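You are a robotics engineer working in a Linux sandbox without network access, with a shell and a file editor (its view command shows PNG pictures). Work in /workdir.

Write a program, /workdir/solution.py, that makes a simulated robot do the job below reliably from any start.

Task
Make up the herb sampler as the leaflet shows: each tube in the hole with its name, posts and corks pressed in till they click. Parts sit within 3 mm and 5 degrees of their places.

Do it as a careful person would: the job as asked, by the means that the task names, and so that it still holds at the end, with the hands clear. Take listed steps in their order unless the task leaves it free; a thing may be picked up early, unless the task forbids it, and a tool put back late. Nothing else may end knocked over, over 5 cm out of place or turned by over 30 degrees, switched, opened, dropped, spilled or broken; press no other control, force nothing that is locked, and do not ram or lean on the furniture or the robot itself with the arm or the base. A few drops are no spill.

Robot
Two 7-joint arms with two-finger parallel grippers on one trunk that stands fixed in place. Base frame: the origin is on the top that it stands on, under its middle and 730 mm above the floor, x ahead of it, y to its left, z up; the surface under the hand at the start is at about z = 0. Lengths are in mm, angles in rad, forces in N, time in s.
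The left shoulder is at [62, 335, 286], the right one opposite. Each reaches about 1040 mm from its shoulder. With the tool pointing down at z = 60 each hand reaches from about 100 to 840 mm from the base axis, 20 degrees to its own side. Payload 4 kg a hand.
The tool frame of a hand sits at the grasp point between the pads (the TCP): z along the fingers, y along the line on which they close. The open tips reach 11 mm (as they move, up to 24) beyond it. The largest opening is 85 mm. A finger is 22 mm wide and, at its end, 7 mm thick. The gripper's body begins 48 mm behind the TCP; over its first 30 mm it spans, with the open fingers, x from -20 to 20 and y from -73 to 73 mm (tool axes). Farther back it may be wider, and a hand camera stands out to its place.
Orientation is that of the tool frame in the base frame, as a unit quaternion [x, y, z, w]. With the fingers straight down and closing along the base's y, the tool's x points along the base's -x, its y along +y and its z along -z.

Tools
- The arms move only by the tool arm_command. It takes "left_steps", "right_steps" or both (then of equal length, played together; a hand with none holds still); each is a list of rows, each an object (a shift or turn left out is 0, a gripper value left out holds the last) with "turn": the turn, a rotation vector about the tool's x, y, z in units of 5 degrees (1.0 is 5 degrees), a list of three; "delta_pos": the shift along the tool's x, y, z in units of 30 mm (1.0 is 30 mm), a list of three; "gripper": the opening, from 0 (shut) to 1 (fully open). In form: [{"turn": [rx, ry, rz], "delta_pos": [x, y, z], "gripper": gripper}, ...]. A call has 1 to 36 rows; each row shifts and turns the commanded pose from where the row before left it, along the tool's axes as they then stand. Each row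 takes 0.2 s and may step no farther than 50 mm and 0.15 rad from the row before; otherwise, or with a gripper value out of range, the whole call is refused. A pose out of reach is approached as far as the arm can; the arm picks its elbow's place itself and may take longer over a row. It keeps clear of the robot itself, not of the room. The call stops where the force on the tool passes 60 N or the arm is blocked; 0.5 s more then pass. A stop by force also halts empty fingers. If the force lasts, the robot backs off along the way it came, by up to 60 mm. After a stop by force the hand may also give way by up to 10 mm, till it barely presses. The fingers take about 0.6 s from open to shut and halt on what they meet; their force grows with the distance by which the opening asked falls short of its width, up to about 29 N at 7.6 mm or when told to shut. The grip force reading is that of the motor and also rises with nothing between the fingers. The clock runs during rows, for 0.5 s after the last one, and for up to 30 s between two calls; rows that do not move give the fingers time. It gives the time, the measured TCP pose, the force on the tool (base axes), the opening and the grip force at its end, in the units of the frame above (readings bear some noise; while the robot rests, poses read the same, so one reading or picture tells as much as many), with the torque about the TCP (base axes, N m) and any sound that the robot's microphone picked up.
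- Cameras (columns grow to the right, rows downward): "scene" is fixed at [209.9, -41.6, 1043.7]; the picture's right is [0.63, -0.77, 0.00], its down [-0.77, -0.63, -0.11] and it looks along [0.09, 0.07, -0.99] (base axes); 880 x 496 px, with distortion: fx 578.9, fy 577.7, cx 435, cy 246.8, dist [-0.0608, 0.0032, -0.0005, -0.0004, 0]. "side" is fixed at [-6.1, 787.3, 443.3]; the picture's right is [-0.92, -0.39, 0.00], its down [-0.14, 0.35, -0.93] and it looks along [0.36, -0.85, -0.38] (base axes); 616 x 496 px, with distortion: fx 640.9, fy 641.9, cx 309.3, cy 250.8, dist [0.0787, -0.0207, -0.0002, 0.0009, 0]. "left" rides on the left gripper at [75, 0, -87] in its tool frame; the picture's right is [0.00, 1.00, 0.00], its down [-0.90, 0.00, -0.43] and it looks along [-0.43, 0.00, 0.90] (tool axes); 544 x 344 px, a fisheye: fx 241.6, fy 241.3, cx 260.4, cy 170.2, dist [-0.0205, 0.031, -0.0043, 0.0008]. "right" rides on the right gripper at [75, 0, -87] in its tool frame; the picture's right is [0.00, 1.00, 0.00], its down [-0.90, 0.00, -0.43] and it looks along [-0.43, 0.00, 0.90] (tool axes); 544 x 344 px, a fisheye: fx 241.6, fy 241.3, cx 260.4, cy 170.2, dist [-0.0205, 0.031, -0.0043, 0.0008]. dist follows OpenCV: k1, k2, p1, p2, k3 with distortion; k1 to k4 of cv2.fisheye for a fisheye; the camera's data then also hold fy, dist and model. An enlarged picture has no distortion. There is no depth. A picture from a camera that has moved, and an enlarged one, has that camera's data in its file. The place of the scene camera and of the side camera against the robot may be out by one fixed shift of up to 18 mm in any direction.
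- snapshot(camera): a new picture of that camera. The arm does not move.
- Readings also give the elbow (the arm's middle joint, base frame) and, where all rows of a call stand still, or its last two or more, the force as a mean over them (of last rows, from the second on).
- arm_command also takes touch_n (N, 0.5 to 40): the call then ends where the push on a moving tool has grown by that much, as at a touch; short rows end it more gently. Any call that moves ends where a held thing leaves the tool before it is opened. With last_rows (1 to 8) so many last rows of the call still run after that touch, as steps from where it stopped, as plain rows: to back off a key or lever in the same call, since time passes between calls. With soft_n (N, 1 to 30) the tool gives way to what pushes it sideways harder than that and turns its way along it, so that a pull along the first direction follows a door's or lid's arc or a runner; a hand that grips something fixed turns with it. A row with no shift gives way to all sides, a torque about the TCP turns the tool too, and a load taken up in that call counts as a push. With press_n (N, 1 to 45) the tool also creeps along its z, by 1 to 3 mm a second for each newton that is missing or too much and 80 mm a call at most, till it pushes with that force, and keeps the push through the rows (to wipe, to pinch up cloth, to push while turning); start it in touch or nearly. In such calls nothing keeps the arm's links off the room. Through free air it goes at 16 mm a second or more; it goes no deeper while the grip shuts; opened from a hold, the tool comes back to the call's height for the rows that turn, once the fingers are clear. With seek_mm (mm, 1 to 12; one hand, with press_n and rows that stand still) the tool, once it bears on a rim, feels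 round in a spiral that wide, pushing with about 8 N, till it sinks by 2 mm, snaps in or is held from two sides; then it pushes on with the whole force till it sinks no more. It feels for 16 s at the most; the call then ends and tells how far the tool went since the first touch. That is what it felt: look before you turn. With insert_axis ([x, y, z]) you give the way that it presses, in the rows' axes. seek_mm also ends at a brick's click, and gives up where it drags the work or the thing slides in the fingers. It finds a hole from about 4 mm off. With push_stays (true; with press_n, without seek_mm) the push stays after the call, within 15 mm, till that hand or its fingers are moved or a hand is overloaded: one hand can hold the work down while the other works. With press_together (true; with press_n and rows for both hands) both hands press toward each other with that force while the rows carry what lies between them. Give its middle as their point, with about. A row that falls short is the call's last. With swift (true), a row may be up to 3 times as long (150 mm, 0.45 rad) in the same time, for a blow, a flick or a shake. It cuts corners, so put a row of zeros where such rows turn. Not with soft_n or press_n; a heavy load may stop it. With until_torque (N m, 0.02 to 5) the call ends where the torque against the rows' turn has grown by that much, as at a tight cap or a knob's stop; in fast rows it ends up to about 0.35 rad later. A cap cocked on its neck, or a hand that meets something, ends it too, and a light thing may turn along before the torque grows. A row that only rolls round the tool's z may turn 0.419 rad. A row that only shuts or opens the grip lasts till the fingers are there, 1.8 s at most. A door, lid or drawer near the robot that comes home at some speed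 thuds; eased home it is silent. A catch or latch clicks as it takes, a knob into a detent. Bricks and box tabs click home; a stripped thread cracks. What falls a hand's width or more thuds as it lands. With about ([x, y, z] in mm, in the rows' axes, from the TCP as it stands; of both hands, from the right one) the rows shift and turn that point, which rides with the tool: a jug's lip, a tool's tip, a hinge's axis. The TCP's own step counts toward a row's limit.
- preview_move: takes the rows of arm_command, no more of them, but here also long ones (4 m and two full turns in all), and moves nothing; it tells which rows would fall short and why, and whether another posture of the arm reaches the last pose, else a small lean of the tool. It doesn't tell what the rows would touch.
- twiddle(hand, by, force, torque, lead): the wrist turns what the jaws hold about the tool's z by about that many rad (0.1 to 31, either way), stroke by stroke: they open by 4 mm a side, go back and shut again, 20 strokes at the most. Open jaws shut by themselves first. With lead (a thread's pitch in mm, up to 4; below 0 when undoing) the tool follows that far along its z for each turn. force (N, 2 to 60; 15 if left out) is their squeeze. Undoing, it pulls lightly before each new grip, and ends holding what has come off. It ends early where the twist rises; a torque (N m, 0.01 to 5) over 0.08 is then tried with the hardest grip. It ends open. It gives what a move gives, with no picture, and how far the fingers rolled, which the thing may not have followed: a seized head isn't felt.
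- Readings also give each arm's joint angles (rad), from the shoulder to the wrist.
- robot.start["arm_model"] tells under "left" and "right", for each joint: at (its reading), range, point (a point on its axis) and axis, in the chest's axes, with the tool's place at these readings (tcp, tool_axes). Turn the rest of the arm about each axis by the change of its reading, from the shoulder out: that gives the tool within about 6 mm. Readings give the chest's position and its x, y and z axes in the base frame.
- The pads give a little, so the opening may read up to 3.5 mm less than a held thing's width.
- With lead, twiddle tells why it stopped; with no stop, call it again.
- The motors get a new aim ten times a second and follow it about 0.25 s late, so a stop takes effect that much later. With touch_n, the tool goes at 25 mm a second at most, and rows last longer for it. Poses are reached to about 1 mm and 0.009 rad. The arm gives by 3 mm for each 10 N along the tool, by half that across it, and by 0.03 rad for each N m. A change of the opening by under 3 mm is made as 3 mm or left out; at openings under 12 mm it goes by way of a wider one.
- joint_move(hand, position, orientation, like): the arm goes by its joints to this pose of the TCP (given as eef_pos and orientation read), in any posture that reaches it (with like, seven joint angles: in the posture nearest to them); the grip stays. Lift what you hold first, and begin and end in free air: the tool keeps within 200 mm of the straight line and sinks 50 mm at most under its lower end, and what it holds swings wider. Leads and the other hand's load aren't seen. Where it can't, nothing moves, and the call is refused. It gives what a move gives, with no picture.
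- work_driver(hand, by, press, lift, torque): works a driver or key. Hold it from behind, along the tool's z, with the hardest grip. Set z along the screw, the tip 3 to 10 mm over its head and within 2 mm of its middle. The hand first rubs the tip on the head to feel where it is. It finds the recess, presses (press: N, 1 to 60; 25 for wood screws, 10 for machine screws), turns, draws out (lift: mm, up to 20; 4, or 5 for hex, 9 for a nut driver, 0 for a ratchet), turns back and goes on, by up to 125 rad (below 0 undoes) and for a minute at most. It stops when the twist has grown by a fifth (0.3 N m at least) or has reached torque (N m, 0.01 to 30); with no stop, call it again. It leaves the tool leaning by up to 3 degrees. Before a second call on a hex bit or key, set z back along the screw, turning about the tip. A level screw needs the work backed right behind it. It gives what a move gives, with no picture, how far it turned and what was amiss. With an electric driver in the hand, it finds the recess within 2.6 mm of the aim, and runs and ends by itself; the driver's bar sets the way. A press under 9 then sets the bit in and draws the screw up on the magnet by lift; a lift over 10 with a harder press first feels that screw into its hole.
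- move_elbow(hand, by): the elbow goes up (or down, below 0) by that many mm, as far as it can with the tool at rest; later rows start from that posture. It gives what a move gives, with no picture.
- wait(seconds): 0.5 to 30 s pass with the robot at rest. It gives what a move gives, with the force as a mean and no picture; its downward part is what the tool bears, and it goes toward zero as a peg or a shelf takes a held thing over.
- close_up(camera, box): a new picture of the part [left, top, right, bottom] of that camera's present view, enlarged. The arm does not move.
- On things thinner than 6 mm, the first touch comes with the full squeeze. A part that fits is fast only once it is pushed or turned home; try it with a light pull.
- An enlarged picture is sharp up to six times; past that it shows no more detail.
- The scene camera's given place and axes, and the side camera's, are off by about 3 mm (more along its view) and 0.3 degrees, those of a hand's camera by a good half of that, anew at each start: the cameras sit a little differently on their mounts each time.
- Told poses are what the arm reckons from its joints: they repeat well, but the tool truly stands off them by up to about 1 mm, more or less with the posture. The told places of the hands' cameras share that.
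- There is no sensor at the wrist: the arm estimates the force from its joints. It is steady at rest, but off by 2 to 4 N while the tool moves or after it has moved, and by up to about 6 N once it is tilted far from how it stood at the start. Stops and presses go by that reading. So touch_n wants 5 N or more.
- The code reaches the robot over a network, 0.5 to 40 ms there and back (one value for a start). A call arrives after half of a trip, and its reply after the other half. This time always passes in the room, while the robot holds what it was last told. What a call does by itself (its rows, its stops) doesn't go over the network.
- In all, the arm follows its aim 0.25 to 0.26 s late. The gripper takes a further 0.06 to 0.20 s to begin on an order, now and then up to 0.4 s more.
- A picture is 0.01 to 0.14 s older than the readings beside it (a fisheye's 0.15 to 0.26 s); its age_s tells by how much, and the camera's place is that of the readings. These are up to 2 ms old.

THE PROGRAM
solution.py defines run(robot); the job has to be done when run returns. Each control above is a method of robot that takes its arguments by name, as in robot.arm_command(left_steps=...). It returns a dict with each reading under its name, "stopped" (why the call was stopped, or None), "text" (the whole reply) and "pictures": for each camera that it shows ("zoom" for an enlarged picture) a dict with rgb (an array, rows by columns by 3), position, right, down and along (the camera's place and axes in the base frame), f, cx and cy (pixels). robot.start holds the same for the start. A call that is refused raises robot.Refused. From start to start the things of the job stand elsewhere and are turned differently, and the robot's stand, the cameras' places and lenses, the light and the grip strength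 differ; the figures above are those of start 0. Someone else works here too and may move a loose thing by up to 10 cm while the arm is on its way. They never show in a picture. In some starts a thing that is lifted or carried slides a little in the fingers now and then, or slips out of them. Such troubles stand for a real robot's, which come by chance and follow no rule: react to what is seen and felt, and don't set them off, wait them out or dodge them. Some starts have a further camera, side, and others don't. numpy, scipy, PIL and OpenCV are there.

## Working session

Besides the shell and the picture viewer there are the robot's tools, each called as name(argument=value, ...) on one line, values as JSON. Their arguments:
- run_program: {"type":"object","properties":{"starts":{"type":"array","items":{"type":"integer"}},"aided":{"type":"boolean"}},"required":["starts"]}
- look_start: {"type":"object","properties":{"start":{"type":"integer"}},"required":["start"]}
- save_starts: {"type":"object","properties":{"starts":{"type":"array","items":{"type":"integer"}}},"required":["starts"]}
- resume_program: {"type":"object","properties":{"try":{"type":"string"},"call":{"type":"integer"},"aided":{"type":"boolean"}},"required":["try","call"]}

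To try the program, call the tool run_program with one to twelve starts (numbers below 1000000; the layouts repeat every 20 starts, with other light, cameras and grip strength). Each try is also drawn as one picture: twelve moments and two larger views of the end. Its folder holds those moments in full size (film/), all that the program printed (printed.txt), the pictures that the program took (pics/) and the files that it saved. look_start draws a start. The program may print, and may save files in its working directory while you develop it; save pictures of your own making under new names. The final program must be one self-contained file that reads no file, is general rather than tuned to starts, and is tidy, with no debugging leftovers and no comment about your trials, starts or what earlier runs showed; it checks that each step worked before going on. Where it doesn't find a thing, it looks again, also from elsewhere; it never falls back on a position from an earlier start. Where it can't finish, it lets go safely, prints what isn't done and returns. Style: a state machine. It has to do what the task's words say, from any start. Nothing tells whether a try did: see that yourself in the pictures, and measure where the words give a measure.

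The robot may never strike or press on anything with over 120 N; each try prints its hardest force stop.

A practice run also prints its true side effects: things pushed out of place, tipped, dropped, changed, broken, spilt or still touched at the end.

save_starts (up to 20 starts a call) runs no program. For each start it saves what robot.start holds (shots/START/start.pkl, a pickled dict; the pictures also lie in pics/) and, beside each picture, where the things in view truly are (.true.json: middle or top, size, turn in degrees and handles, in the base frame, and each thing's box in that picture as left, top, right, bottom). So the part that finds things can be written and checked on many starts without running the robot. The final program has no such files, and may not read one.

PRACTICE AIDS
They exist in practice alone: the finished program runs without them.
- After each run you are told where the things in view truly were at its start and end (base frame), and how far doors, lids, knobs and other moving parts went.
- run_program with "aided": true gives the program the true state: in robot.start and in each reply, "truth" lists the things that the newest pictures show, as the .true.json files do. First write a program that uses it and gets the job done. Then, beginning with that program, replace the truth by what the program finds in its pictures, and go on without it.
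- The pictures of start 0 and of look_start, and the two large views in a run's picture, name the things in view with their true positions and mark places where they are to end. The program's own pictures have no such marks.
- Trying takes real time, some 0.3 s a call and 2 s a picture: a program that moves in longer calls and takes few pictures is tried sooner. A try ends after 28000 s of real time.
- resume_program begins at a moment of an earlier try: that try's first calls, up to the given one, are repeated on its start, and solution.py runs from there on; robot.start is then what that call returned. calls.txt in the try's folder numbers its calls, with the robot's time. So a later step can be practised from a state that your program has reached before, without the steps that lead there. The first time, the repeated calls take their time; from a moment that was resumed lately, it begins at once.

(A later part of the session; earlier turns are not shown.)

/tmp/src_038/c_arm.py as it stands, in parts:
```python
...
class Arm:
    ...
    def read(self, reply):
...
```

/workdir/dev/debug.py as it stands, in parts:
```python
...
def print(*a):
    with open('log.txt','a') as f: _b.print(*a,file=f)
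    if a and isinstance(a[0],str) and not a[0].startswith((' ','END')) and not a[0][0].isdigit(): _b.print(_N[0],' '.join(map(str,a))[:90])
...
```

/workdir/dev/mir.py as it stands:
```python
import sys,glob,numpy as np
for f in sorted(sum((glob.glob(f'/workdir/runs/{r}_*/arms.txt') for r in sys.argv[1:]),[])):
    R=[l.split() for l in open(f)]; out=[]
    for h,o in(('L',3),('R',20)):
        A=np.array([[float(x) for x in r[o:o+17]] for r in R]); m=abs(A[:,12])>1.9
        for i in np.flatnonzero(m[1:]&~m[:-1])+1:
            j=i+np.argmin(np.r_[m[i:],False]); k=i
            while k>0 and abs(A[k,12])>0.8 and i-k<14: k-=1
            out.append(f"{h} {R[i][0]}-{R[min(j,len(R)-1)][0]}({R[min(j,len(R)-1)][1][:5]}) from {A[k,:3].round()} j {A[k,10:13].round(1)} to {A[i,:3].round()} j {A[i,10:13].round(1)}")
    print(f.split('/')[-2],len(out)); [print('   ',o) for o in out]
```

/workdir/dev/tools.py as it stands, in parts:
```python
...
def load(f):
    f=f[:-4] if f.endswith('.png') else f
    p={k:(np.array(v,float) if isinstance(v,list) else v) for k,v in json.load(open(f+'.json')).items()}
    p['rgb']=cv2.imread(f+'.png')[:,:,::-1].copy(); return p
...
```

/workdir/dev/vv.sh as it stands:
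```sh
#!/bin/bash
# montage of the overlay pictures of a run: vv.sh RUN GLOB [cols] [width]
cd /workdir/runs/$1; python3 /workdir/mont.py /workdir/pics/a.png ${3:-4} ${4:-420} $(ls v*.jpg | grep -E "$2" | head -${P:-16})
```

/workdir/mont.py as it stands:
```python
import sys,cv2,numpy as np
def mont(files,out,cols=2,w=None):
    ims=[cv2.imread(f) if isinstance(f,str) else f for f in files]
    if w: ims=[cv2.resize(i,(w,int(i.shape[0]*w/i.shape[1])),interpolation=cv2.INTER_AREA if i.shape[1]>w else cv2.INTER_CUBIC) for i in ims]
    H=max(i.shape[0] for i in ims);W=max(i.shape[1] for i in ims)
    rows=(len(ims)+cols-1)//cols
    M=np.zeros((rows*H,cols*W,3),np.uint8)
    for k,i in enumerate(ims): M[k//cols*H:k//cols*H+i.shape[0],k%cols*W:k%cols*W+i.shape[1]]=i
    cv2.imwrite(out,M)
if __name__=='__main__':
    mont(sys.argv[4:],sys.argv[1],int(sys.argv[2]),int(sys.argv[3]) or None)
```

View /workdir/pics/a.png

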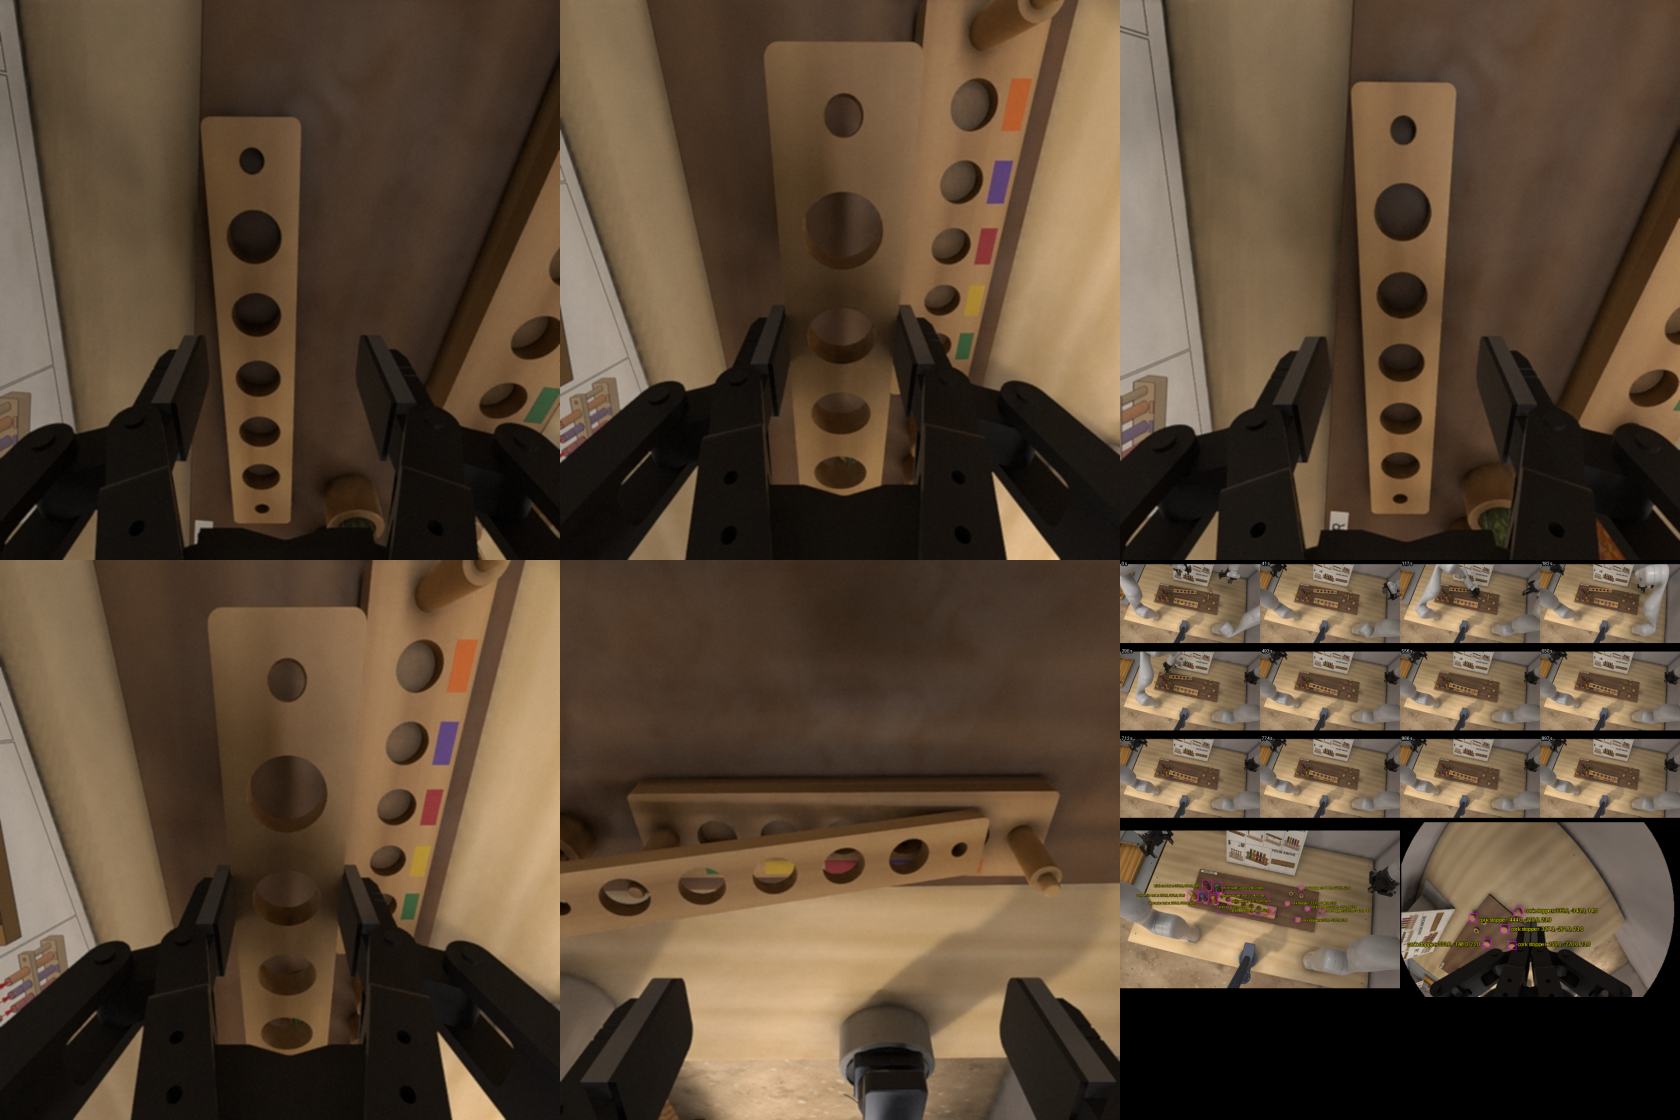

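```bash
cd /workdir; cat dev/tools.py | head -30; cat > dev/alias.py <<'EOF'
exec(open('/workdir/dev/dv.py').read())
def zoomview(run,n,opening):
    p=load(f'/workdir/runs/{run}/pics/{n}_zoom.png') if 0 else None
    d=json.load(open(f'/workdir/runs/{run}/pics/{n}_zoom.json')); d['rgb']=cv2.imread(f'/workdir/runs/{run}/pics/{n}_zoom.png')[:,:,::-1].copy()
    return d
for n in (333,345,412,424,437):
    d=zoomview('043_start565',n,42); print(n,{k:v for k,v in d.items() if k!='rgb'},d['rgb'].shape)
EOF
python3 dev/alias.py; ls runs | grep -E '^04[2-4]'; ls runs/044_start565 | head -30
```

```text
import json,glob,sys,os
sys.path.insert(0,'/workdir'); sys.path.insert(0,'/workdir/dev')
import numpy as np, cv2
from lib import project
from mont import mont
def load(f):
    f=f[:-4] if f.endswith('.png') else f
    p={k:(np.array(v,float) if isinstance(v,list) else v) for k,v in json.load(open(f+'.json')).items()}
    p['rgb']=cv2.imread(f+'.png')[:,:,::-1].copy(); return p
def ortho(p,x0,x1,y0,y1,z,s):
    X,Y=np.meshgrid(np.arange(x1,x0,-1/s),np.arange(y1,y0,-1/s),indexing='ij')
    u=project(p,np.stack([X,Y,0*X+z],-1)).astype(np.float32)
    return cv2.remap(p['rgb'],u[...,0],u[...,1],cv2.INTER_LINEAR)
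def truth(s):
    T={}
    for f in glob.glob(f'/workdir/shots/{s}/pics/*.true.json'):
        for t in json.load(open(f))['things']: T[(t['name'],tuple(t['centre']))]=t
    return list(T.values())
333 {'position': [412.3, 5.4, 181.9], 'right': [-0.9919, -0.1275, -0.0007], 'down': [-0.1156, 0.8973, 0.4259], 'along': [-0.0537, 0.4225, -0.9047], 'f': 327.7, 'cx': 271.6, 'cy': 290.9, 'age_s': 0.189} (544, 544, 3)
345 {'position': [344.1, -35.4, 230.6], 'right': [-0.9999, 0.0135, 0.0027], 'down': [0.0133, 0.9028, 0.4297], 'along': [0.0033, 0.4297, -0.9029], 'f': 300.0, 'cx': 270.8, 'cy': 267.7, 'age_s': 0.196} (544, 544, 3)
412 {'position': [423.9, 17.9, 181.1], 'right': [-0.9915, -0.1302, -0.0026], 'down': [-0.1186, 0.8943, 0.4315], 'along': [-0.054, 0.4282, -0.9021], 'f': 328.8, 'cx': 272.5, 'cy': 292.2, 'age_s': 0.19} (544, 544, 3)
424 {'position': [342.9, -35.5, 230.6], 'right': [-0.9999, 0.0149, -0.0041], 'down': [0.0116, 0.9007, 0.4342], 'along': [0.0102, 0.4342, -0.9008], 'f': 299.7, 'cx': 275.9, 'cy': 267.7, 'age_s': 0.183} (544, 544, 3)
437 {'position': [423.9, 38.0, 289.0], 'right': [-0.0176, -0.9999, 0.0], 'down': [-0.7601, 0.0135, 0.6496], 'along': [-0.6496, 0.0115, -0.7602], 'f': 427.5, 'cx': 274.2, 'cy': 343.3, 'age_s': 0.181} (544, 544, 3)
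042_start67
042_start68
043_start521
043_start542
043_start565
043_start588
043_start612
043_start633
043_start656
043_start677
043_start698
043_start719
044_start521
044_start565
044_start612
044_start633
arms.txt
calls.txt
d001_stock.pkl
d002_seen.pkl
d003_load.pkl
d004_seen.pkl
d005_load.pkl
d007_seen.pkl
d008_load.pkl
d009_seen.pkl
d010_load.pkl
d012_seen.pkl
d014_load.pkl
d015_seen.pkl
d016_load.pkl
d018_seen.pkl
d019_stock.pkl
d020_seen.pkl
d021_load.pkl
d023_seat.pkl
d024_seen.pkl
d025_load.pkl
d027_seen.pkl
d028_load.pkl
d030_seen.pkl
d031_load.pkl
d032_load.pkl
d034_seen.pkl
d035_load.pkl
d037_seen.pkl
```

```bash
cd /workdir; python3 dev/mir.py 03? 04? | grep -B1 '^   '; sed -n 1,200p dev/ksim.py
```

```text
032_start116 2
    L 992-995(arm_c) from [225. 280. 184.] j [ 1.2 -0.2  0.5] to [222. 296. 157.] j [ 2.3 -0.3  1.9]
    L 1034-1036(arm_c) from [232. 351. 184.] j [ 0.7 -0.2  0.6] to [215. 361. 126.] j [ 1.9 -0.4  2. ]
--
035_start59 1
    R 120-136(arm_c) from [ 342. -191.  300.] j [ 1.  -0.3  0.5] to [310.  32. 300.] j [ 2.7 -0.2  2.1]
036_start300 1
    R 115-149(arm_c) from [ 384. -337.  302.] j [ 0.7 -0.2  0.7] to [ 385. -191.  301.] j [ 2.5 -0.3  2.5]
--
037_start312 2
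    L 132-186(arm_c) from [378. 459. 301.] j [0.6 0.2 1.2] to [474. 272. 300.] j [ 1.8 -0.2  2. ]
    L 223-239(arm_c) from [283.  43. 262.] j [ 3.1 -0.6  1.6] to [380. 460. 329.] j [ 2.  -0.1  2.4]
--
039_start60 1
    R 126-164(arm_c) from [ 384. -340.  302.] j [ 0.6 -0.2  0.7] to [ 388. -246.  301.] j [ 1.8 -0.2  2. ]
# kinematic dry run of the planner: python3 dev/ksim.py first last [v]
import os; os.environ['OMP_NUM_THREADS']=os.environ['OPENBLAS_NUM_THREADS']='1'
exec(open('/workdir/dev/dv.py').read())
cv2.setNumThreads(1)
class Sim:
    class Refused(Exception): pass
    def __init__(s,S):
        s.start=S; s.ch={h:Chain(S['arm_model'][h],S['chest position']) for h in('left','right')}
        s.q={h:np.array(S[h+'_joint angles'],float) for h in s.ch}; s.w={h:85. for h in s.ch}; s.worst=(99,); s.job=None; s.n=0; s.jm=0; s.t=0
        s.start={**S,**s.reply()}
    def reply(s):
        r={'stopped':None,'text':''}
        for h,c in s.ch.items():
            P,A,T=c.forward(s.q[h]); r.update({h+'_eef_pos':T.p,h+'_orientation':Rotation.from_matrix(T.R).as_quat(),h+'_joint angles':s.q[h],h+'_elbow':P[3],h+'_gripper_width':s.w[h]})
        return r
    def solve(s,h,q,pose,n=4):
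        c=s.ch[h]; lo,hi=c.limits.T+[[.05],[-.05]]
        for _ in range(n):
            P,A,T=c.forward(q); J=np.c_[np.cross(A,T.p-P),A*300].T; g=np.r_[pose.p-T.p,300*rotation_vector(pose.R@T.R.T)]
            if norm(g)<.3: break
            d=J.T@np.linalg.solve(J@J.T+25*np.eye(6),g); out=(q+d<lo)|(q+d>hi)
            if out.any():
                d0=(np.clip(q+d,lo,hi)-q)*out; J2=J*~out; d=d0+J2.T@np.linalg.solve(J2@J2.T+25*np.eye(6),g-J@d0)
            q=np.clip(q+d*min(1,.4/max(abs(d).max(),1e-9)),lo,hi)
        return q,max(c.forward(q)[2].apart(pose)*np.array([1,2]))
    def note(s,h,q):
        room=s.job.room
        if room.board:
            arm=[a for a in room.arms if a.name==h][0]; P,A,T=s.ch[h].forward(q)
            b=s.ch[h].link_balls(P[3][None],*stacked([T])); b[...,3]=60
            g=min(room.fixed_clearance(b,arm)[0],room.clearance(b)[0])
            if g<s.worst[0]: s.worst=(round(g),h,T.p.round(),np.round(tool_angles(T.R)),P[3].round())
    def play(s,k,note):
        h='left' if 'left_steps' in k else 'right'; q=s.q[h]; pose=s.ch[h].forward(q)[2]; bad=False
        for r in k[h+'_steps']:
            if 'gripper' in r and note: s.w[h]=85*r['gripper']
            pose=pose@Pose(30*np.array(r.get('delta_pos',[0,0,0])),rotation(np.radians(5)*np.array(r.get('turn',[0,0,0.]))))
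            q,e=s.solve(h,q,pose); bad|=e>3
            if note: s.note(h,q); s.t+=.2
        return h,q,bad
    def arm_command(s,**k):
        h,q,bad=s.play(k,True); s.q[h]=q; s.n+=1; s.t+=.5; return s.reply()
    def preview_move(s,**k): return {'text':'would fall short' if s.play(k,False)[2] else ''}
    def wait(s,seconds): return s.reply()
    def move_elbow(s,hand,by):
        c,q=s.ch[hand],s.q[hand]; lo,hi=c.limits.T+[[.08],[-.08]]; pose=c.forward(q)[2]; z0=c.forward(q)[0][3][2]
        for _ in range(40):
            P,A,T=c.forward(q); n=np.linalg.svd(np.c_[np.cross(A,T.p-P),A*300].T)[2][-1]*.05
            z,q2=max(((c.forward(q+k*n)[0][3][2],q+k*n) for k in(1,-1)),key=lambda x:x[0])
            if z<P[3][2]+.3 or (q2<lo).any() and (q2-q)[q2<lo].min()<0 or (q2>hi).any() and (q2-q)[q2>hi].max()>0 or z>z0+by: break
            q=s.solve(hand,q2,pose)[0]; s.note(hand,q)
        s.q[hand]=q; s.t+=1; s.n+=1; return s.reply()
    def joint_move(s,hand,position,orientation,like):
        q,e=s.solve(hand,np.clip(like,*s.ch[hand].limits.T),Pose(position,Rotation.from_quat(orientation).as_matrix()),15)
        if e>1: raise s.Refused('no way')
        s.q[hand]=q; s.jm+=1; s.t+=8; s.n+=1; return s.reply()
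def layout(seed):
    rng=np.random.default_rng(seed); T={}
    for t in truth(seed%20): T[(t['name'],tuple(np.round(t['centre'],-1)))]=t
    things=[from_truth(t) for t in T.values()]
    room=Room(); room.board=[t for t in things if t.shape is BOARD][0]; room.base=[t for t in things if t.shape is BASE][0]
    room.things=[room.base]+[t for t in things if t.shape not in(BOARD,BASE)]+[Thing(shape,room.board.pose@Pose([*p,BOARD.top+shape.top])) for shape,ps in((CUP,CUP_PLACES),(RING,RING_PLACES)) for p in ps]
    for i,t in enumerate(room.all(TUBE)): t.herb=i
    for t in room.all(POST): t.top_known=False
    if seed>=20:
        for t in room.all(POST)+room.all(CORK):
            for _ in range(200):
                p=t.pose.p+np.r_[rng.uniform(-70,70,2),0]; pitch=90 if t.shape is POST else rng.choice([0,0,0,0,90,180])
                p[2]=t.shape.height(pitch)+10*(room.inside(p)>0); n=t.at(Pose(p,leaning(rng.uniform(0,360),pitch)))
                if room.clearance(n.balls()[None],[t])[0]>14 and abs(room.inside(p))>18 and p[0]>200: t.pose=n.pose; break
    return room,rng
class Dry(Job):
    def set_up(s):
        r=s.lay; s.park_both(); s.room.board,s.room.base,s.room.things=r.board,r.base,r.things
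        for arm in s.room.arms:
            s.use(arm)
            for yaw in (0, np.copysign(90, arm.rest[1]), 180): arm.travel(Pose(r.base.pose.p + [30, 0, 160], tool_axes(yaw)), FULL_OPENING)
        return s.choose
    def survey(s): s.park_both(); return s.choose
    def name_tubes(s): pass
    def recognise(s,v,t): return replace(t,score=1)
    def measure_load(s): pass
    def aim(s): return s.placing.target
    def check_seat(s,*a): pass
    def set_down(s): s.aside+=1; return Job.set_down(s)
    def heard_click(s): c,s.click=s.click,False; return c
    def press(s): s.click=s.part.top_known or s.rng.random()<.5; return Job.press(s)
    def grasp(s):
        if V: print('  grasp %.1f'%s.plan.cost,s.plan.arm.name,s.plan.thing.shape.name,s.plan.tool.p.round(),np.round(tool_angles(s.plan.tool.R)))
        s.robot.width=HANDLING[s.plan.thing.shape].width; s.costs.append(s.plan.cost); a=s.plan.arm; s.mir+=abs(a.posture_at(a.pose)-a.joints).max()>1.8; return Job.grasp(s)
Arm.look=lambda s,*a:None
def _push(s,goal,force): s.feel(goal,force,4); return 0
Arm.push=_push
def _grip(s,o): s.command([{'gripper':(o or s.robot.width)/85}]) if o or True else 0
Arm.grip=_grip
def rack_seen(view,room,*a,**k): return replace(room.base,score=1)
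find_rack=rack_seen
_ic,_gl,_cf,_fo=Arm.is_clear,Arm.glide,Arm.can_follow,Arm.follow
WHY=[]
def is_clear(self,across,goal,opening):
    r=_ic(self,across,goal,opening)
    if V and not r:
        up, down = plumb_line(self.pose, across[0]), plumb_line(across[-1], goal)
        places, axes = stacked(up + across + down); joints, elbows = self.chain.postures(places, axes); room=self.chain.leeway(joints)
        roll=np.unwrap(np.r_[self.joints[6], joints[:, 6]]); lean=joints[:, 1] * self.chain.signs[1]
        L=self.chain.link_balls(elbows, places,axes); H=carried(hand_balls(opening), places, axes)
        w='room' if room[len(up):].min()<.03 else 'roll' if abs(roll[1+len(up):]).max()>3 else 'lean' if lean.min() < min(lean[len(up)], lean[-1], 0) - 0.25 else 'Lth' if self.room.clearance(L).min()<0 else 'Lfix' if self.room.fixed_clearance(L,self).min()<0 else 'Hth' if self.room.clearance(H).min()<0 else 'Hfix' if self.room.fixed_clearance(H,self).min()<0 else '14'
        WHY.append('%d%s'%(across[0].p[2],w))
    return r
def can_follow(s,p): r=_cf(s,p); WHY.append('%dCF%d'%(p[0].p[2],r)); return r
def follow(s,*a): r=_fo(s,*a); WHY.append('F%d'%r); return r
def glide(s,g,o):
    WHY.clear(); p=s.pose; q=s.joints; r=_gl(s,g,o)
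    if V and not r: print('   glide',s.name,p.p.round(),np.round(tool_angles(p.R)),q.round(1),'->',g.p.round(),np.round(tool_angles(g.R)),s.chain.postures(*stacked([g]))[0][0].round(1),' '.join(WHY))
    return r
Arm.is_clear,Arm.glide,Arm.can_follow,Arm.follow=is_clear,glide,can_follow,follow
V=len(sys.argv)>3; MOST_TROUBLES=8; MOST_ROUNDS=70
S=pickle.load(open('/workdir/shots/1/start.pkl','rb'))
for seed in (range(int(sys.argv[1]),int(sys.argv[2])) if __name__=='__main__' else ()):
    R=Sim(S); J=R.job=Dry(R); J.lay,J.rng=layout(seed); J.click=False; J.aside=0; J.mir=0; J.costs=[]; t0=time.time()
    J.run(); print('==',seed,'troubles',J.troubles,'mir',J.mir,'aside',J.aside,'jm',R.jm,'t %.0f'%R.t,'cpu %.0f'%(time.time()-t0),'maxcost %.0f'%max(J.costs+[0]),'worst',*R.worst,flush=True)
```

```bash
cd /workdir; for r in runs/03[2-9]_* runs/04[0-4]_*; do n=$(grep -c joint_move $r/calls.txt); [ $n -gt 0 ] && echo "$r $n $(grep -c 'refused joint_move' $r/log.txt 2>/dev/null)"; done; sed -n 1,40p runs/043_start612/printed.txt
```

```text
runs/032_start117 2 1
runs/033_start201 1 3
runs/033_start208 1 1
runs/034_start43 1 0
runs/035_start59 1 0
runs/036_start300 1 0
runs/036_start301 3 3
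runs/036_start305 3 0
runs/036_start306 1 0
runs/037_start317 2 0
runs/037_start318 1 0
runs/037_start329 1 0
runs/038_start61 1 3
runs/038_start66 1 0
runs/039_start60 1 0
runs/039_start67 1 0
runs/039_start68 1 1
runs/040_start401 3 
runs/040_start405 1 
runs/040_start407 1 
runs/040_start408 1 
runs/041_start412 3 
runs/041_start416 1 
runs/041_start419 1 
runs/042_start67 1 0
runs/042_start68 1 1
runs/043_start521 2 
runs/043_start588 1 
runs/043_start612 2 
runs/043_start698 1 
runs/044_start521 2 3
carry: the left arm did not get to [288.  53. 148.]
survey: a post slipped out of the fingers
approach: the post is not where it was
approach: the post is not where it was
approach: the post is not where it was
approach: the post is not where it was
grasp: the fingers did not get hold of the post
grasp: the fingers did not get hold of the post
approach: the post is not where it was
grasp: the fingers did not get hold of the post
grasp: the fingers did not get hold of the post
grasp: the fingers did not get hold of the post
grasp: the fingers did not get hold of the post
grasp: the fingers did not get hold of the post
grasp: the fingers did not get hold of the post
grasp: the fingers did not get hold of the post
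grasp: the fingers did not get hold of the post
grasp: the fingers did not get hold of the post
grasp: the fingers did not get hold of the post
grasp: the fingers did not get hold of the post
grasp: the fingers did not get hold of the post
grasp: the fingers did not get hold of the post
grasp: the fingers did not get hold of the post
grasp: the fingers did not get hold of the post
grasp: the fingers did not get hold of the post
grasp: the fingers did not get hold of the post
grasp: the fingers did not get hold of the post
grasp: the fingers did not get hold of the post
grasp: the fingers did not get hold of the post
grasp: the fingers did not get hold of the post
Not done: 1 of 2 posts not in place.
Not done: 1 of 1 rails not in place.
Not done: 5 of 5 tubes not in place.
Not done: 5 of 5 corks not in place.
```

```bash
cd /workdir; for r in runs/03[2-9]_* runs/04[0-4]_*; do [ -f $r/arms.txt ] && grep -B1 joint_move $r/arms.txt | awk -v r=$r 'NF>30{printf "%s %s %s L %d %d %d j %.1f %.1f %.1f %.1f %.1f %.1f %.1f R %d %d %d j %.1f %.1f %.1f %.1f %.1f %.1f %.1f\n",substr(r,6),$1,$2,$4,$5,$6,$14,$15,$16,$17,$18,$19,$20,$21,$22,$23,$31,$32,$33,$34,$35,$36,$37}'; done | head -50
```

```text
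032_start117 73 arm_command L 271 -139 328 j 1.5 0.4 -0.0 1.4 0.7 1.3 -1.8 R 380 -459 301 j 0.7 0.2 1.2 1.8 -0.2 1.3 -0.2
032_start117 74 joint_move L 380 459 329 j -0.3 0.1 0.1 1.7 -0.0 1.4 -2.2 R 380 -459 301 j 0.7 0.2 1.2 1.8 -0.2 1.3 -0.2
032_start117 482 arm_command L 212 292 329 j 0.8 -0.4 0.3 2.1 0.1 1.5 -2.3 R 379 -460 301 j 0.5 0.1 1.1 1.8 -0.1 1.3 -0.2
032_start117 483 joint_move L 227 -5 329 j 1.0 0.2 -0.1 1.6 0.0 1.4 2.0 R 379 -460 302 j 0.5 0.1 1.1 1.8 -0.1 1.3 -0.2
033_start201 64 arm_command L 379 460 330 j 0.6 0.1 1.1 1.7 -0.1 1.4 -0.5 R 380 -458 299 j 0.6 0.2 1.2 1.8 -0.2 1.3 -0.4
033_start201 66 joint_move L 380 459 300 j -0.3 0.1 0.1 1.8 -0.0 1.3 -0.4 R 380 -458 299 j 0.6 0.2 1.2 1.8 -0.2 1.3 -0.4
033_start208 481 arm_command L 213 283 329 j 0.4 -0.4 0.1 2.1 0.0 1.4 -2.2 R 378 -460 300 j 0.4 0.1 0.8 1.8 -0.1 1.3 -0.0
033_start208 482 joint_move L 227 8 330 j 1.0 0.1 -0.1 1.6 0.0 1.4 1.5 R 378 -460 300 j 0.4 0.1 0.8 1.8 -0.1 1.3 -0.0
034_start43 144 arm_command L 378 458 300 j 0.1 0.1 0.5 1.8 -0.1 1.3 -1.6 R 418 -35 330 j 0.3 0.9 -0.6 0.8 -0.0 2.0 2.2
034_start43 145 joint_move L 378 458 300 j 0.1 0.1 0.5 1.8 -0.1 1.3 -1.6 R 379 -460 329 j -0.4 0.1 -0.0 1.7 0.0 1.4 2.5
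035_start59 136 arm_command L 380 458 300 j 0.4 0.1 0.9 1.8 -0.1 1.3 0.5 R 299 104 329 j 2.9 -0.7 1.7 1.7 0.0 0.9 1.1
035_start59 137 joint_move L 380 458 300 j 0.4 0.1 0.9 1.8 -0.1 1.3 0.5 R 380 -460 329 j -0.4 0.1 0.0 1.7 -0.0 1.4 1.2
036_start300 158 arm_command L 379 460 300 j 0.3 0.1 0.8 1.8 -0.1 1.3 0.8 R 272 -76 329 j 2.9 -0.7 1.2 1.8 0.7 1.6 -2.0
036_start300 159 joint_move L 379 460 300 j 0.3 0.1 0.8 1.8 -0.1 1.3 0.8 R 300 107 329 j 0.6 0.3 -0.0 1.7 -0.8 1.2 1.8
036_start301 5 arm_command L 379 460 299 j -0.3 0.1 0.1 1.8 -0.0 1.3 2.5 R 374 -266 330 j 2.1 -0.6 1.3 1.8 0.5 1.5 2.3
036_start301 6 joint_move L 379 460 299 j -0.3 0.1 0.1 1.8 -0.0 1.3 2.5 R 379 -459 329 j -0.3 0.1 0.1 1.7 -0.0 1.4 2.2
036_start301 74 arm_command L 396 -162 330 j 1.5 0.7 0.3 1.1 0.5 1.4 -1.5 R 380 -458 301 j 0.5 0.1 1.0 1.8 -0.1 1.3 -0.5
036_start301 75 joint_move L 379 460 330 j -0.3 0.1 0.1 1.7 -0.0 1.4 -2.0 R 380 -458 301 j 0.5 0.1 1.0 1.8 -0.1 1.3 -0.5
036_start301 151 arm_command L 380 460 330 j -0.3 0.1 0.1 1.7 -0.0 1.4 -2.0 R 381 -458 300 j -0.1 0.1 0.3 1.8 -0.0 1.3 -0.6
036_start301 153 joint_move L 380 460 300 j -0.3 0.1 0.1 1.8 -0.0 1.3 -2.0 R 381 -458 300 j -0.1 0.1 0.3 1.8 -0.0 1.3 -0.6
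036_start305 100 arm_command L 561 -7 330 j 0.3 0.5 0.1 1.4 -0.9 1.2 1.7 R 379 -459 301 j 0.2 0.1 0.7 1.8 -0.1 1.3 -1.9
036_start305 101 joint_move L 567 -5 329 j 0.2 0.6 0.0 1.3 -0.8 1.2 1.7 R 379 -459 301 j 0.2 0.1 0.7 1.8 -0.1 1.3 -1.9
036_start305 381 arm_command L 575 134 330 j 0.8 0.8 0.5 0.8 0.3 1.8 -1.9 R 379 -459 300 j -0.2 0.1 0.3 1.8 -0.0 1.3 -0.4
036_start305 382 joint_move L 584 137 330 j 0.7 0.8 0.0 0.7 0.6 1.9 -2.0 R 379 -459 300 j -0.2 0.1 0.3 1.8 -0.0 1.3 -0.4
036_start305 414 arm_command L 379 459 301 j -0.1 0.1 0.4 1.8 -0.0 1.3 -2.2 R 575 144 330 j 0.4 0.7 -0.3 1.1 -0.4 0.9 1.0
036_start305 415 joint_move L 379 459 301 j -0.1 0.1 0.4 1.8 -0.0 1.3 -2.2 R 584 138 330 j 0.5 0.7 -0.0 1.1 -0.6 1.1 1.1
036_start306 5 arm_command L 379 459 300 j -0.4 0.1 -0.0 1.8 0.0 1.3 2.5 R 378 -261 332 j 2.1 -0.6 1.3 1.8 0.5 1.5 2.3
036_start306 6 joint_move L 379 459 300 j -0.4 0.1 -0.0 1.8 0.0 1.3 2.5 R 379 -460 329 j -0.3 0.1 0.1 1.7 -0.0 1.4 2.2
037_start317 5 arm_command L 380 460 300 j -0.5 0.1 -0.2 1.8 0.0 1.3 2.5 R 375 -265 330 j 2.1 -0.6 1.3 1.8 0.5 1.5 2.3
037_start317 6 joint_move L 380 460 300 j -0.5 0.1 -0.2 1.8 0.0 1.3 2.5 R 380 -460 330 j -0.4 0.1 0.0 1.7 -0.0 1.4 2.2
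037_start317 71 arm_command L 272 -139 329 j 1.5 0.4 -0.0 1.4 0.7 1.3 -1.8 R 381 -459 299 j 0.6 0.2 1.2 1.8 -0.2 1.3 -0.1
037_start317 72 joint_move L 379 459 329 j -0.4 0.1 0.0 1.7 0.0 1.4 -2.2 R 381 -459 298 j 0.6 0.2 1.2 1.8 -0.2 1.3 -0.1
037_start318 1 arm_command L 395 235 329 j 2.3 -0.7 1.3 1.7 0.7 1.6 2.1 R 442 -126 274 j 0.1 0.4 -0.6 1.6 0.2 1.3 2.4
037_start318 2 joint_move L 380 460 329 j -0.3 0.1 0.1 1.7 -0.0 1.4 2.0 R 442 -126 274 j 0.1 0.4 -0.6 1.6 0.2 1.3 2.4
037_start329 5 arm_command L 380 460 300 j -0.4 0.1 0.0 1.8 -0.0 1.3 2.5 R 390 -376 329 j 1.9 -0.7 1.2 1.7 0.7 1.7 2.4
037_start329 6 joint_move L 380 460 300 j -0.4 0.1 0.0 1.8 -0.0 1.3 2.5 R 379 -460 329 j -0.3 0.1 0.1 1.7 -0.0 1.4 2.5
038_start61 68 arm_command L 379 461 330 j 0.6 0.1 1.2 1.7 -0.1 1.4 -0.5 R 378 -459 300 j 0.6 0.2 1.1 1.8 -0.2 1.3 -0.5
038_start61 70 joint_move L 380 459 300 j -0.3 0.1 0.1 1.8 -0.0 1.3 -0.4 R 378 -459 300 j 0.6 0.2 1.1 1.8 -0.2 1.3 -0.5
038_start66 595 arm_command L 457 42 306 j 1.2 1.0 0.9 0.7 -0.0 2.1 -2.0 R 379 -458 299 j 0.3 0.1 0.8 1.8 -0.1 1.3 -0.0
038_start66 596 joint_move L 380 459 329 j -0.3 0.1 0.1 1.7 -0.0 1.4 -2.5 R 379 -458 299 j 0.3 0.1 0.8 1.8 -0.1 1.3 -0.0
039_start60 173 arm_command L 379 459 301 j 0.4 0.1 0.9 1.8 -0.1 1.3 0.5 R 275 -74 330 j 2.9 -0.7 1.2 1.8 0.7 1.6 -2.0
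039_start60 174 joint_move L 379 459 301 j 0.4 0.1 0.9 1.8 -0.1 1.3 0.5 R 299 107 330 j 0.6 0.3 -0.0 1.7 -0.8 1.2 1.8
039_start67 6 arm_command L 380 459 300 j -0.4 0.1 0.0 1.8 -0.0 1.3 2.5 R 378 -261 347 j 2.1 -0.5 1.3 1.7 0.5 1.6 2.3
039_start67 7 joint_move L 380 459 300 j -0.4 0.1 0.0 1.8 -0.0 1.3 2.5 R 380 -459 329 j -0.4 0.1 0.0 1.7 -0.0 1.4 2.2
039_start68 383 arm_command L 212 284 329 j 0.5 -0.4 0.1 2.1 0.1 1.4 -2.2 R 380 -459 302 j 0.5 0.1 1.0 1.8 -0.1 1.3 0.0
039_start68 384 joint_move L 225 9 329 j 1.0 0.1 -0.1 1.6 0.0 1.4 1.5 R 380 -459 302 j 0.5 0.1 1.0 1.8 -0.1 1.3 0.0
042_start67 6 arm_command L 380 458 300 j -0.4 0.1 0.0 1.8 0.0 1.3 2.5 R 378 -261 347 j 2.1 -0.5 1.3 1.7 0.5 1.6 2.3
042_start67 7 joint_move L 380 458 300 j -0.4 0.1 0.0 1.8 0.0 1.3 2.5 R 380 -460 329 j -0.3 0.1 0.1 1.7 -0.0 1.4 2.2
042_start68 434 arm_command L 212 283 330 j 0.5 -0.4 0.1 2.1 0.0 1.4 -2.2 R 380 -459 299 j 0.5 0.1 1.0 1.8 -0.1 1.3 0.0
042_start68 435 joint_move L 224 9 330 j 1.1 0.1 -0.0 1.6 0.0 1.4 1.5 R 380 -459 299 j 0.5 0.1 1.0 1.8 -0.1 1.3 0.0
```

```bash
cd /workdir; cat runs/043_start633/printed.txt | head; grep -n "close_up\|snapshot" runs/043_start633/calls.txt | sed -n 20,50p | tr '\n' ';'; ls runs/043_start633/pics/*.png | sed 's/.*\///' | sort -n | sed -n 20,70p | tr '\n' ' '; grep -m12 -A1 "plan\|seen" runs/044_start633/log.txt
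```

```text
grasp: the fingers did not get hold of the post
grasp: the fingers did not get hold of the post
grasp: the fingers did not get hold of the post
grasp: the fingers did not get hold of the post
choose: there is no way to grasp a post
choose: there is no way to grasp a post
choose: there is no way to grasp a post
choose: there is no way to grasp a post
choose: there is no way to grasp a post
choose: there is no way to grasp a post
40:40 35.0 s snapshot;42:42 36.1 s close_up;52:52 49.6 s close_up;56:56 53.7 s close_up;60:60 58.1 s close_up;62:62 59.2 s snapshot;64:64 60.3 s close_up;71:71 70.2 s close_up;83:83 85.8 s close_up;97:97 102.0 s close_up;110:110 116.8 s close_up;112:112 118.0 s close_up;131:131 144.2 s close_up;145:145 160.4 s snapshot;146:146 160.4 s close_up;147:147 160.5 s close_up;148:148 160.5 s close_up;149:149 160.6 s close_up;150:150 160.6 s close_up;151:151 160.7 s close_up;152:152 160.7 s close_up;153:153 160.7 s close_up;154:154 160.8 s close_up;155:155 160.8 s close_up;156:156 160.9 s close_up;157:157 160.9 s close_up;158:158 160.9 s close_up;159:159 161.0 s close_up;164:164 174.4 s close_up;178:178 190.6 s snapshot;179:179 190.6 s close_up;025_zoom.png 032_zoom.png 038_zoom.png 042_zoom.png 045_left.png 047_zoom.png 059_zoom.png 064_zoom.png 069_zoom.png 071_right.png 073_zoom.png 082_zoom.png 097_zoom.png 114_zoom.png 129_zoom.png 131_zoom.png 153_zoom.png 169_scene.png 170_zoom.png 171_zoom.png 172_zoom.png 173_zoom.png 174_zoom.png 175_zoom.png 176_zoom.png 177_zoom.png 178_zoom.png 179_zoom.png 180_zoom.png 181_zoom.png 182_zoom.png 183_zoom.png 189_zoom.png 205_scene.png 206_zoom.png 207_zoom.png 208_zoom.png 209_zoom.png 210_zoom.png 211_zoom.png 212_zoom.png 213_zoom.png 214_zoom.png 215_zoom.png 216_zoom.png 217_zoom.png 218_zoom.png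 219_zoom.png 225_zoom.png 227_zoom.png 232_zoom.png     plan 22.3 right [ 266.5 -322.3   28.3] (-181,-30) open 32 post [ 264.4 -322.3    8.8] tilt 90.0 az 179 sc 0.66 herb None
64 t58 c12 APPROACH
    seen post [ 266. -323.    9.] tilt 90.0 az 179 sc 0.75 moved [ 1.5 -0.8  0.2] 
    plan 22.1 right [ 268.1 -323.1   28.5] (-181,-30) open 32 post [ 266. -323.    9.] tilt 90.0 az 179 sc 0.66 herb None
71 t67 c14 GRASP
--
    plan 2.8 right [408.5 -24.1  37.9] (-60,38) open 32 post [400.5 -10.2  19. ] tilt 90.0 az -60 sc 0.68 herb None
88 t88 c16 APPROACH
    seen post [399.8 -10.   18.1] tilt 90.0 az -60 sc 0.74 moved [-0.7  0.3 -0.9] 
    plan 2.6 right [407.7 -23.8  36.9] (-60,38) open 32 post [399.8 -10.   18.1] tilt 90.0 az -60 sc 0.68 herb None
98 t98 c16 GRASP
--
    plan 26.7 right [ 389.3 -137.4   44.7] (-47,0) open 32 post [ 385.1 -133.1   18.8] tilt 90.0 az -47 sc 0.68 herb None
127 t133 c18 APPROACH
    seen post [ 385.4 -132.6   18.7] tilt 90.0 az -46 sc 0.82 moved [ 0.3  0.5 -0.1] 
    plan 26.6 right [ 389.6 -136.9   44.6] (-46,0) open 32 post [ 385.4 -132.6   18.7] tilt 90.0 az -46 sc 0.68 herb None
132 t140 c20 GRASP
--
    plan 26.7 right [ 388.8 -137.3   44.8] (-46,0) open 32 post [ 384.7 -133.    18.8] tilt 90.0 az -46 sc 0.52 herb None
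159 t156 c29 APPROACH
    seen post [ 385.5 -132.6   18.5] tilt 90.0 az -46 sc 0.81 moved [ 0.8  0.4 -0.3] 
    plan 26.7 right [ 389.7 -136.9   44.4] (-46,0) open 32 post [ 385.5 -132.6   18.5] tilt 90.0 az -46 sc 0.52 herb None
164 t170 c31 GRASP
```

```bash
cd /workdir; cat runs/044_start633/printed.txt | head -8; ls runs/044_start633/ | grep -E '^d0' | head -14; P=6 dev/vv.sh 044_start633 seen 3 540; grep -n -A14 "^132 " runs/044_start633/log.txt | head -30;  grep -n  "plan\|SET_DOWN\|INSERT" runs/044_start633/log.txt | head -24
```

```text
139 grasp: the fingers did not get hold of the post
172 grasp: the fingers did not get hold of the post
340 choose: there is no way to grasp a post
d001_stock.pkl
d002_seen.pkl
d003_load.pkl
d004_seen.pkl
d005_load.pkl
d007_seen.pkl
d008_stock.pkl
d009_seen.pkl
d010_stock.pkl
d011_seat.pkl
d012_stock.pkl
d013_seen.pkl
d014_seen.pkl
d015_load.pkl
57:132 t140 c20 GRASP
58-       F [0.5, -1.4, -1.1]
59-    feel 10N from [-0.18  0.41 31.91] to [ 0.02 -0.09 -0.39] 
60-      STOP stopped in row 1 (right hand): the held thing left the tool; the commanded pose is now the measured one
61-grasp: the fingers did not get hold of the post
62-139 t149 c20 RECOVER
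63-141 t151 c20 SURVEY
64-    rail [408.4 187.3  16.4] tilt 0.0 az -98 sc 0.93 
65-    tube [262.  409.8  67.5] tilt 0.0 az 0 sc 0.66 [40.  3. 40. 40. 24.]
66-    tube [261.3 289.4  67.6] tilt 0.0 az 0 sc 0.64 [40. 27. 26. 40.  1.]
67-    tube [331.4 289.2  67.5] tilt 0.0 az 0 sc 0.63 [ 9. 40. 40. 40. 40.]
68-    tube [261.7 349.6  67.5] tilt 0.0 az 0 sc 0.63 [40. 40. 40. 13. 40.]
69-    tube [331.9 349.4  67.5] tilt 0.0 az 0 sc 0.63 [40. 40.  1. 40. 24.]
70-    cork [ 323.7 -164.3   22.9] tilt 0.0 az 0 sc 0.72 
71-    cork [ 300.9 -116.4   22.8] tilt 0.0 az 0 sc 0.72 
19:    plan 22.3 right [ 266.5 -322.3   28.3] (-181,-30) open 32 post [ 264.4 -322.3    8.8] tilt 90.0 az 179 sc 0.66 herb None
22:    plan 22.1 right [ 268.1 -323.1   28.5] (-181,-30) open 32 post [ 266. -323.    9.] tilt 90.0 az 179 sc 0.66 herb None
29:84 t82 c15 SET_DOWN
33:    plan 2.8 right [408.5 -24.1  37.9] (-60,38) open 32 post [400.5 -10.2  19. ] tilt 90.0 az -60 sc 0.68 herb None
36:    plan 2.6 right [407.7 -23.8  36.9] (-60,38) open 32 post [399.8 -10.   18.1] tilt 90.0 az -60 sc 0.68 herb None
43:113 t115 c16 INSERT
53:    plan 26.7 right [ 389.3 -137.4   44.7] (-47,0) open 32 post [ 385.1 -133.1   18.8] tilt 90.0 az -47 sc 0.68 herb None
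56:    plan 26.6 right [ 389.6 -136.9   44.6] (-46,0) open 32 post [ 385.4 -132.6   18.7] tilt 90.0 az -46 sc 0.68 herb None
79:    plan 26.7 right [ 388.8 -137.3   44.8] (-46,0) open 32 post [ 384.7 -133.    18.8] tilt 90.0 az -46 sc 0.52 herb None
82:    plan 26.7 right [ 389.7 -136.9   44.4] (-46,0) open 32 post [ 385.5 -132.6   18.5] tilt 90.0 az -46 sc 0.52 herb None
120:    plan 8.0 right [ 405.7 -146.    37.5] (-46,38) open 25 post [ 389.1 -128.7   18.7] tilt 90.0 az -46 sc 0.46 herb None
123:    plan None
125:    plan None
126:    plan 7.8 right [339.  -51.8  45.3] (-15,15) open 42 cork [334.5 -50.6  22.9] tilt 0.0 az 0 sc 0.70 herb None
129:    plan 7.7 right [339.4 -51.2  45.3] (-15,15) open 42 cork [335.  -50.1  22.9] tilt 0.0 az 0 sc 0.70 herb None
136:227 t234 c43 SET_DOWN
142:    plan None
143:    plan 7.9 right [ 304.9 -114.1   45.3] (-150,-15) open 42 cork [ 300.9 -116.4   22.8] tilt 0.0 az 0 sc 0.72 herb None
146:    plan 7.8 right [ 304.4 -112.3   45.1] (-120,-15) open 42 cork [ 302.1 -116.3   22.7] tilt 0.0 az 0 sc 0.72 herb None
153:256 t270 c45 SET_DOWN
159:    plan None
160:    plan 8.0 right [ 328.1 -163.2   45.3] (-165,-15) open 42 cork [ 323.7 -164.3   22.9] tilt 0.0 az 0 sc 0.73 herb None
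163:    plan 7.8 right [ 329.  -161.7   45.2] (-150,-15) open 42 cork [ 325.  -164.    22.7] tilt 0.0 az 0 sc 0.73 herb None
170:281 t295 c47 SET_DOWN
```

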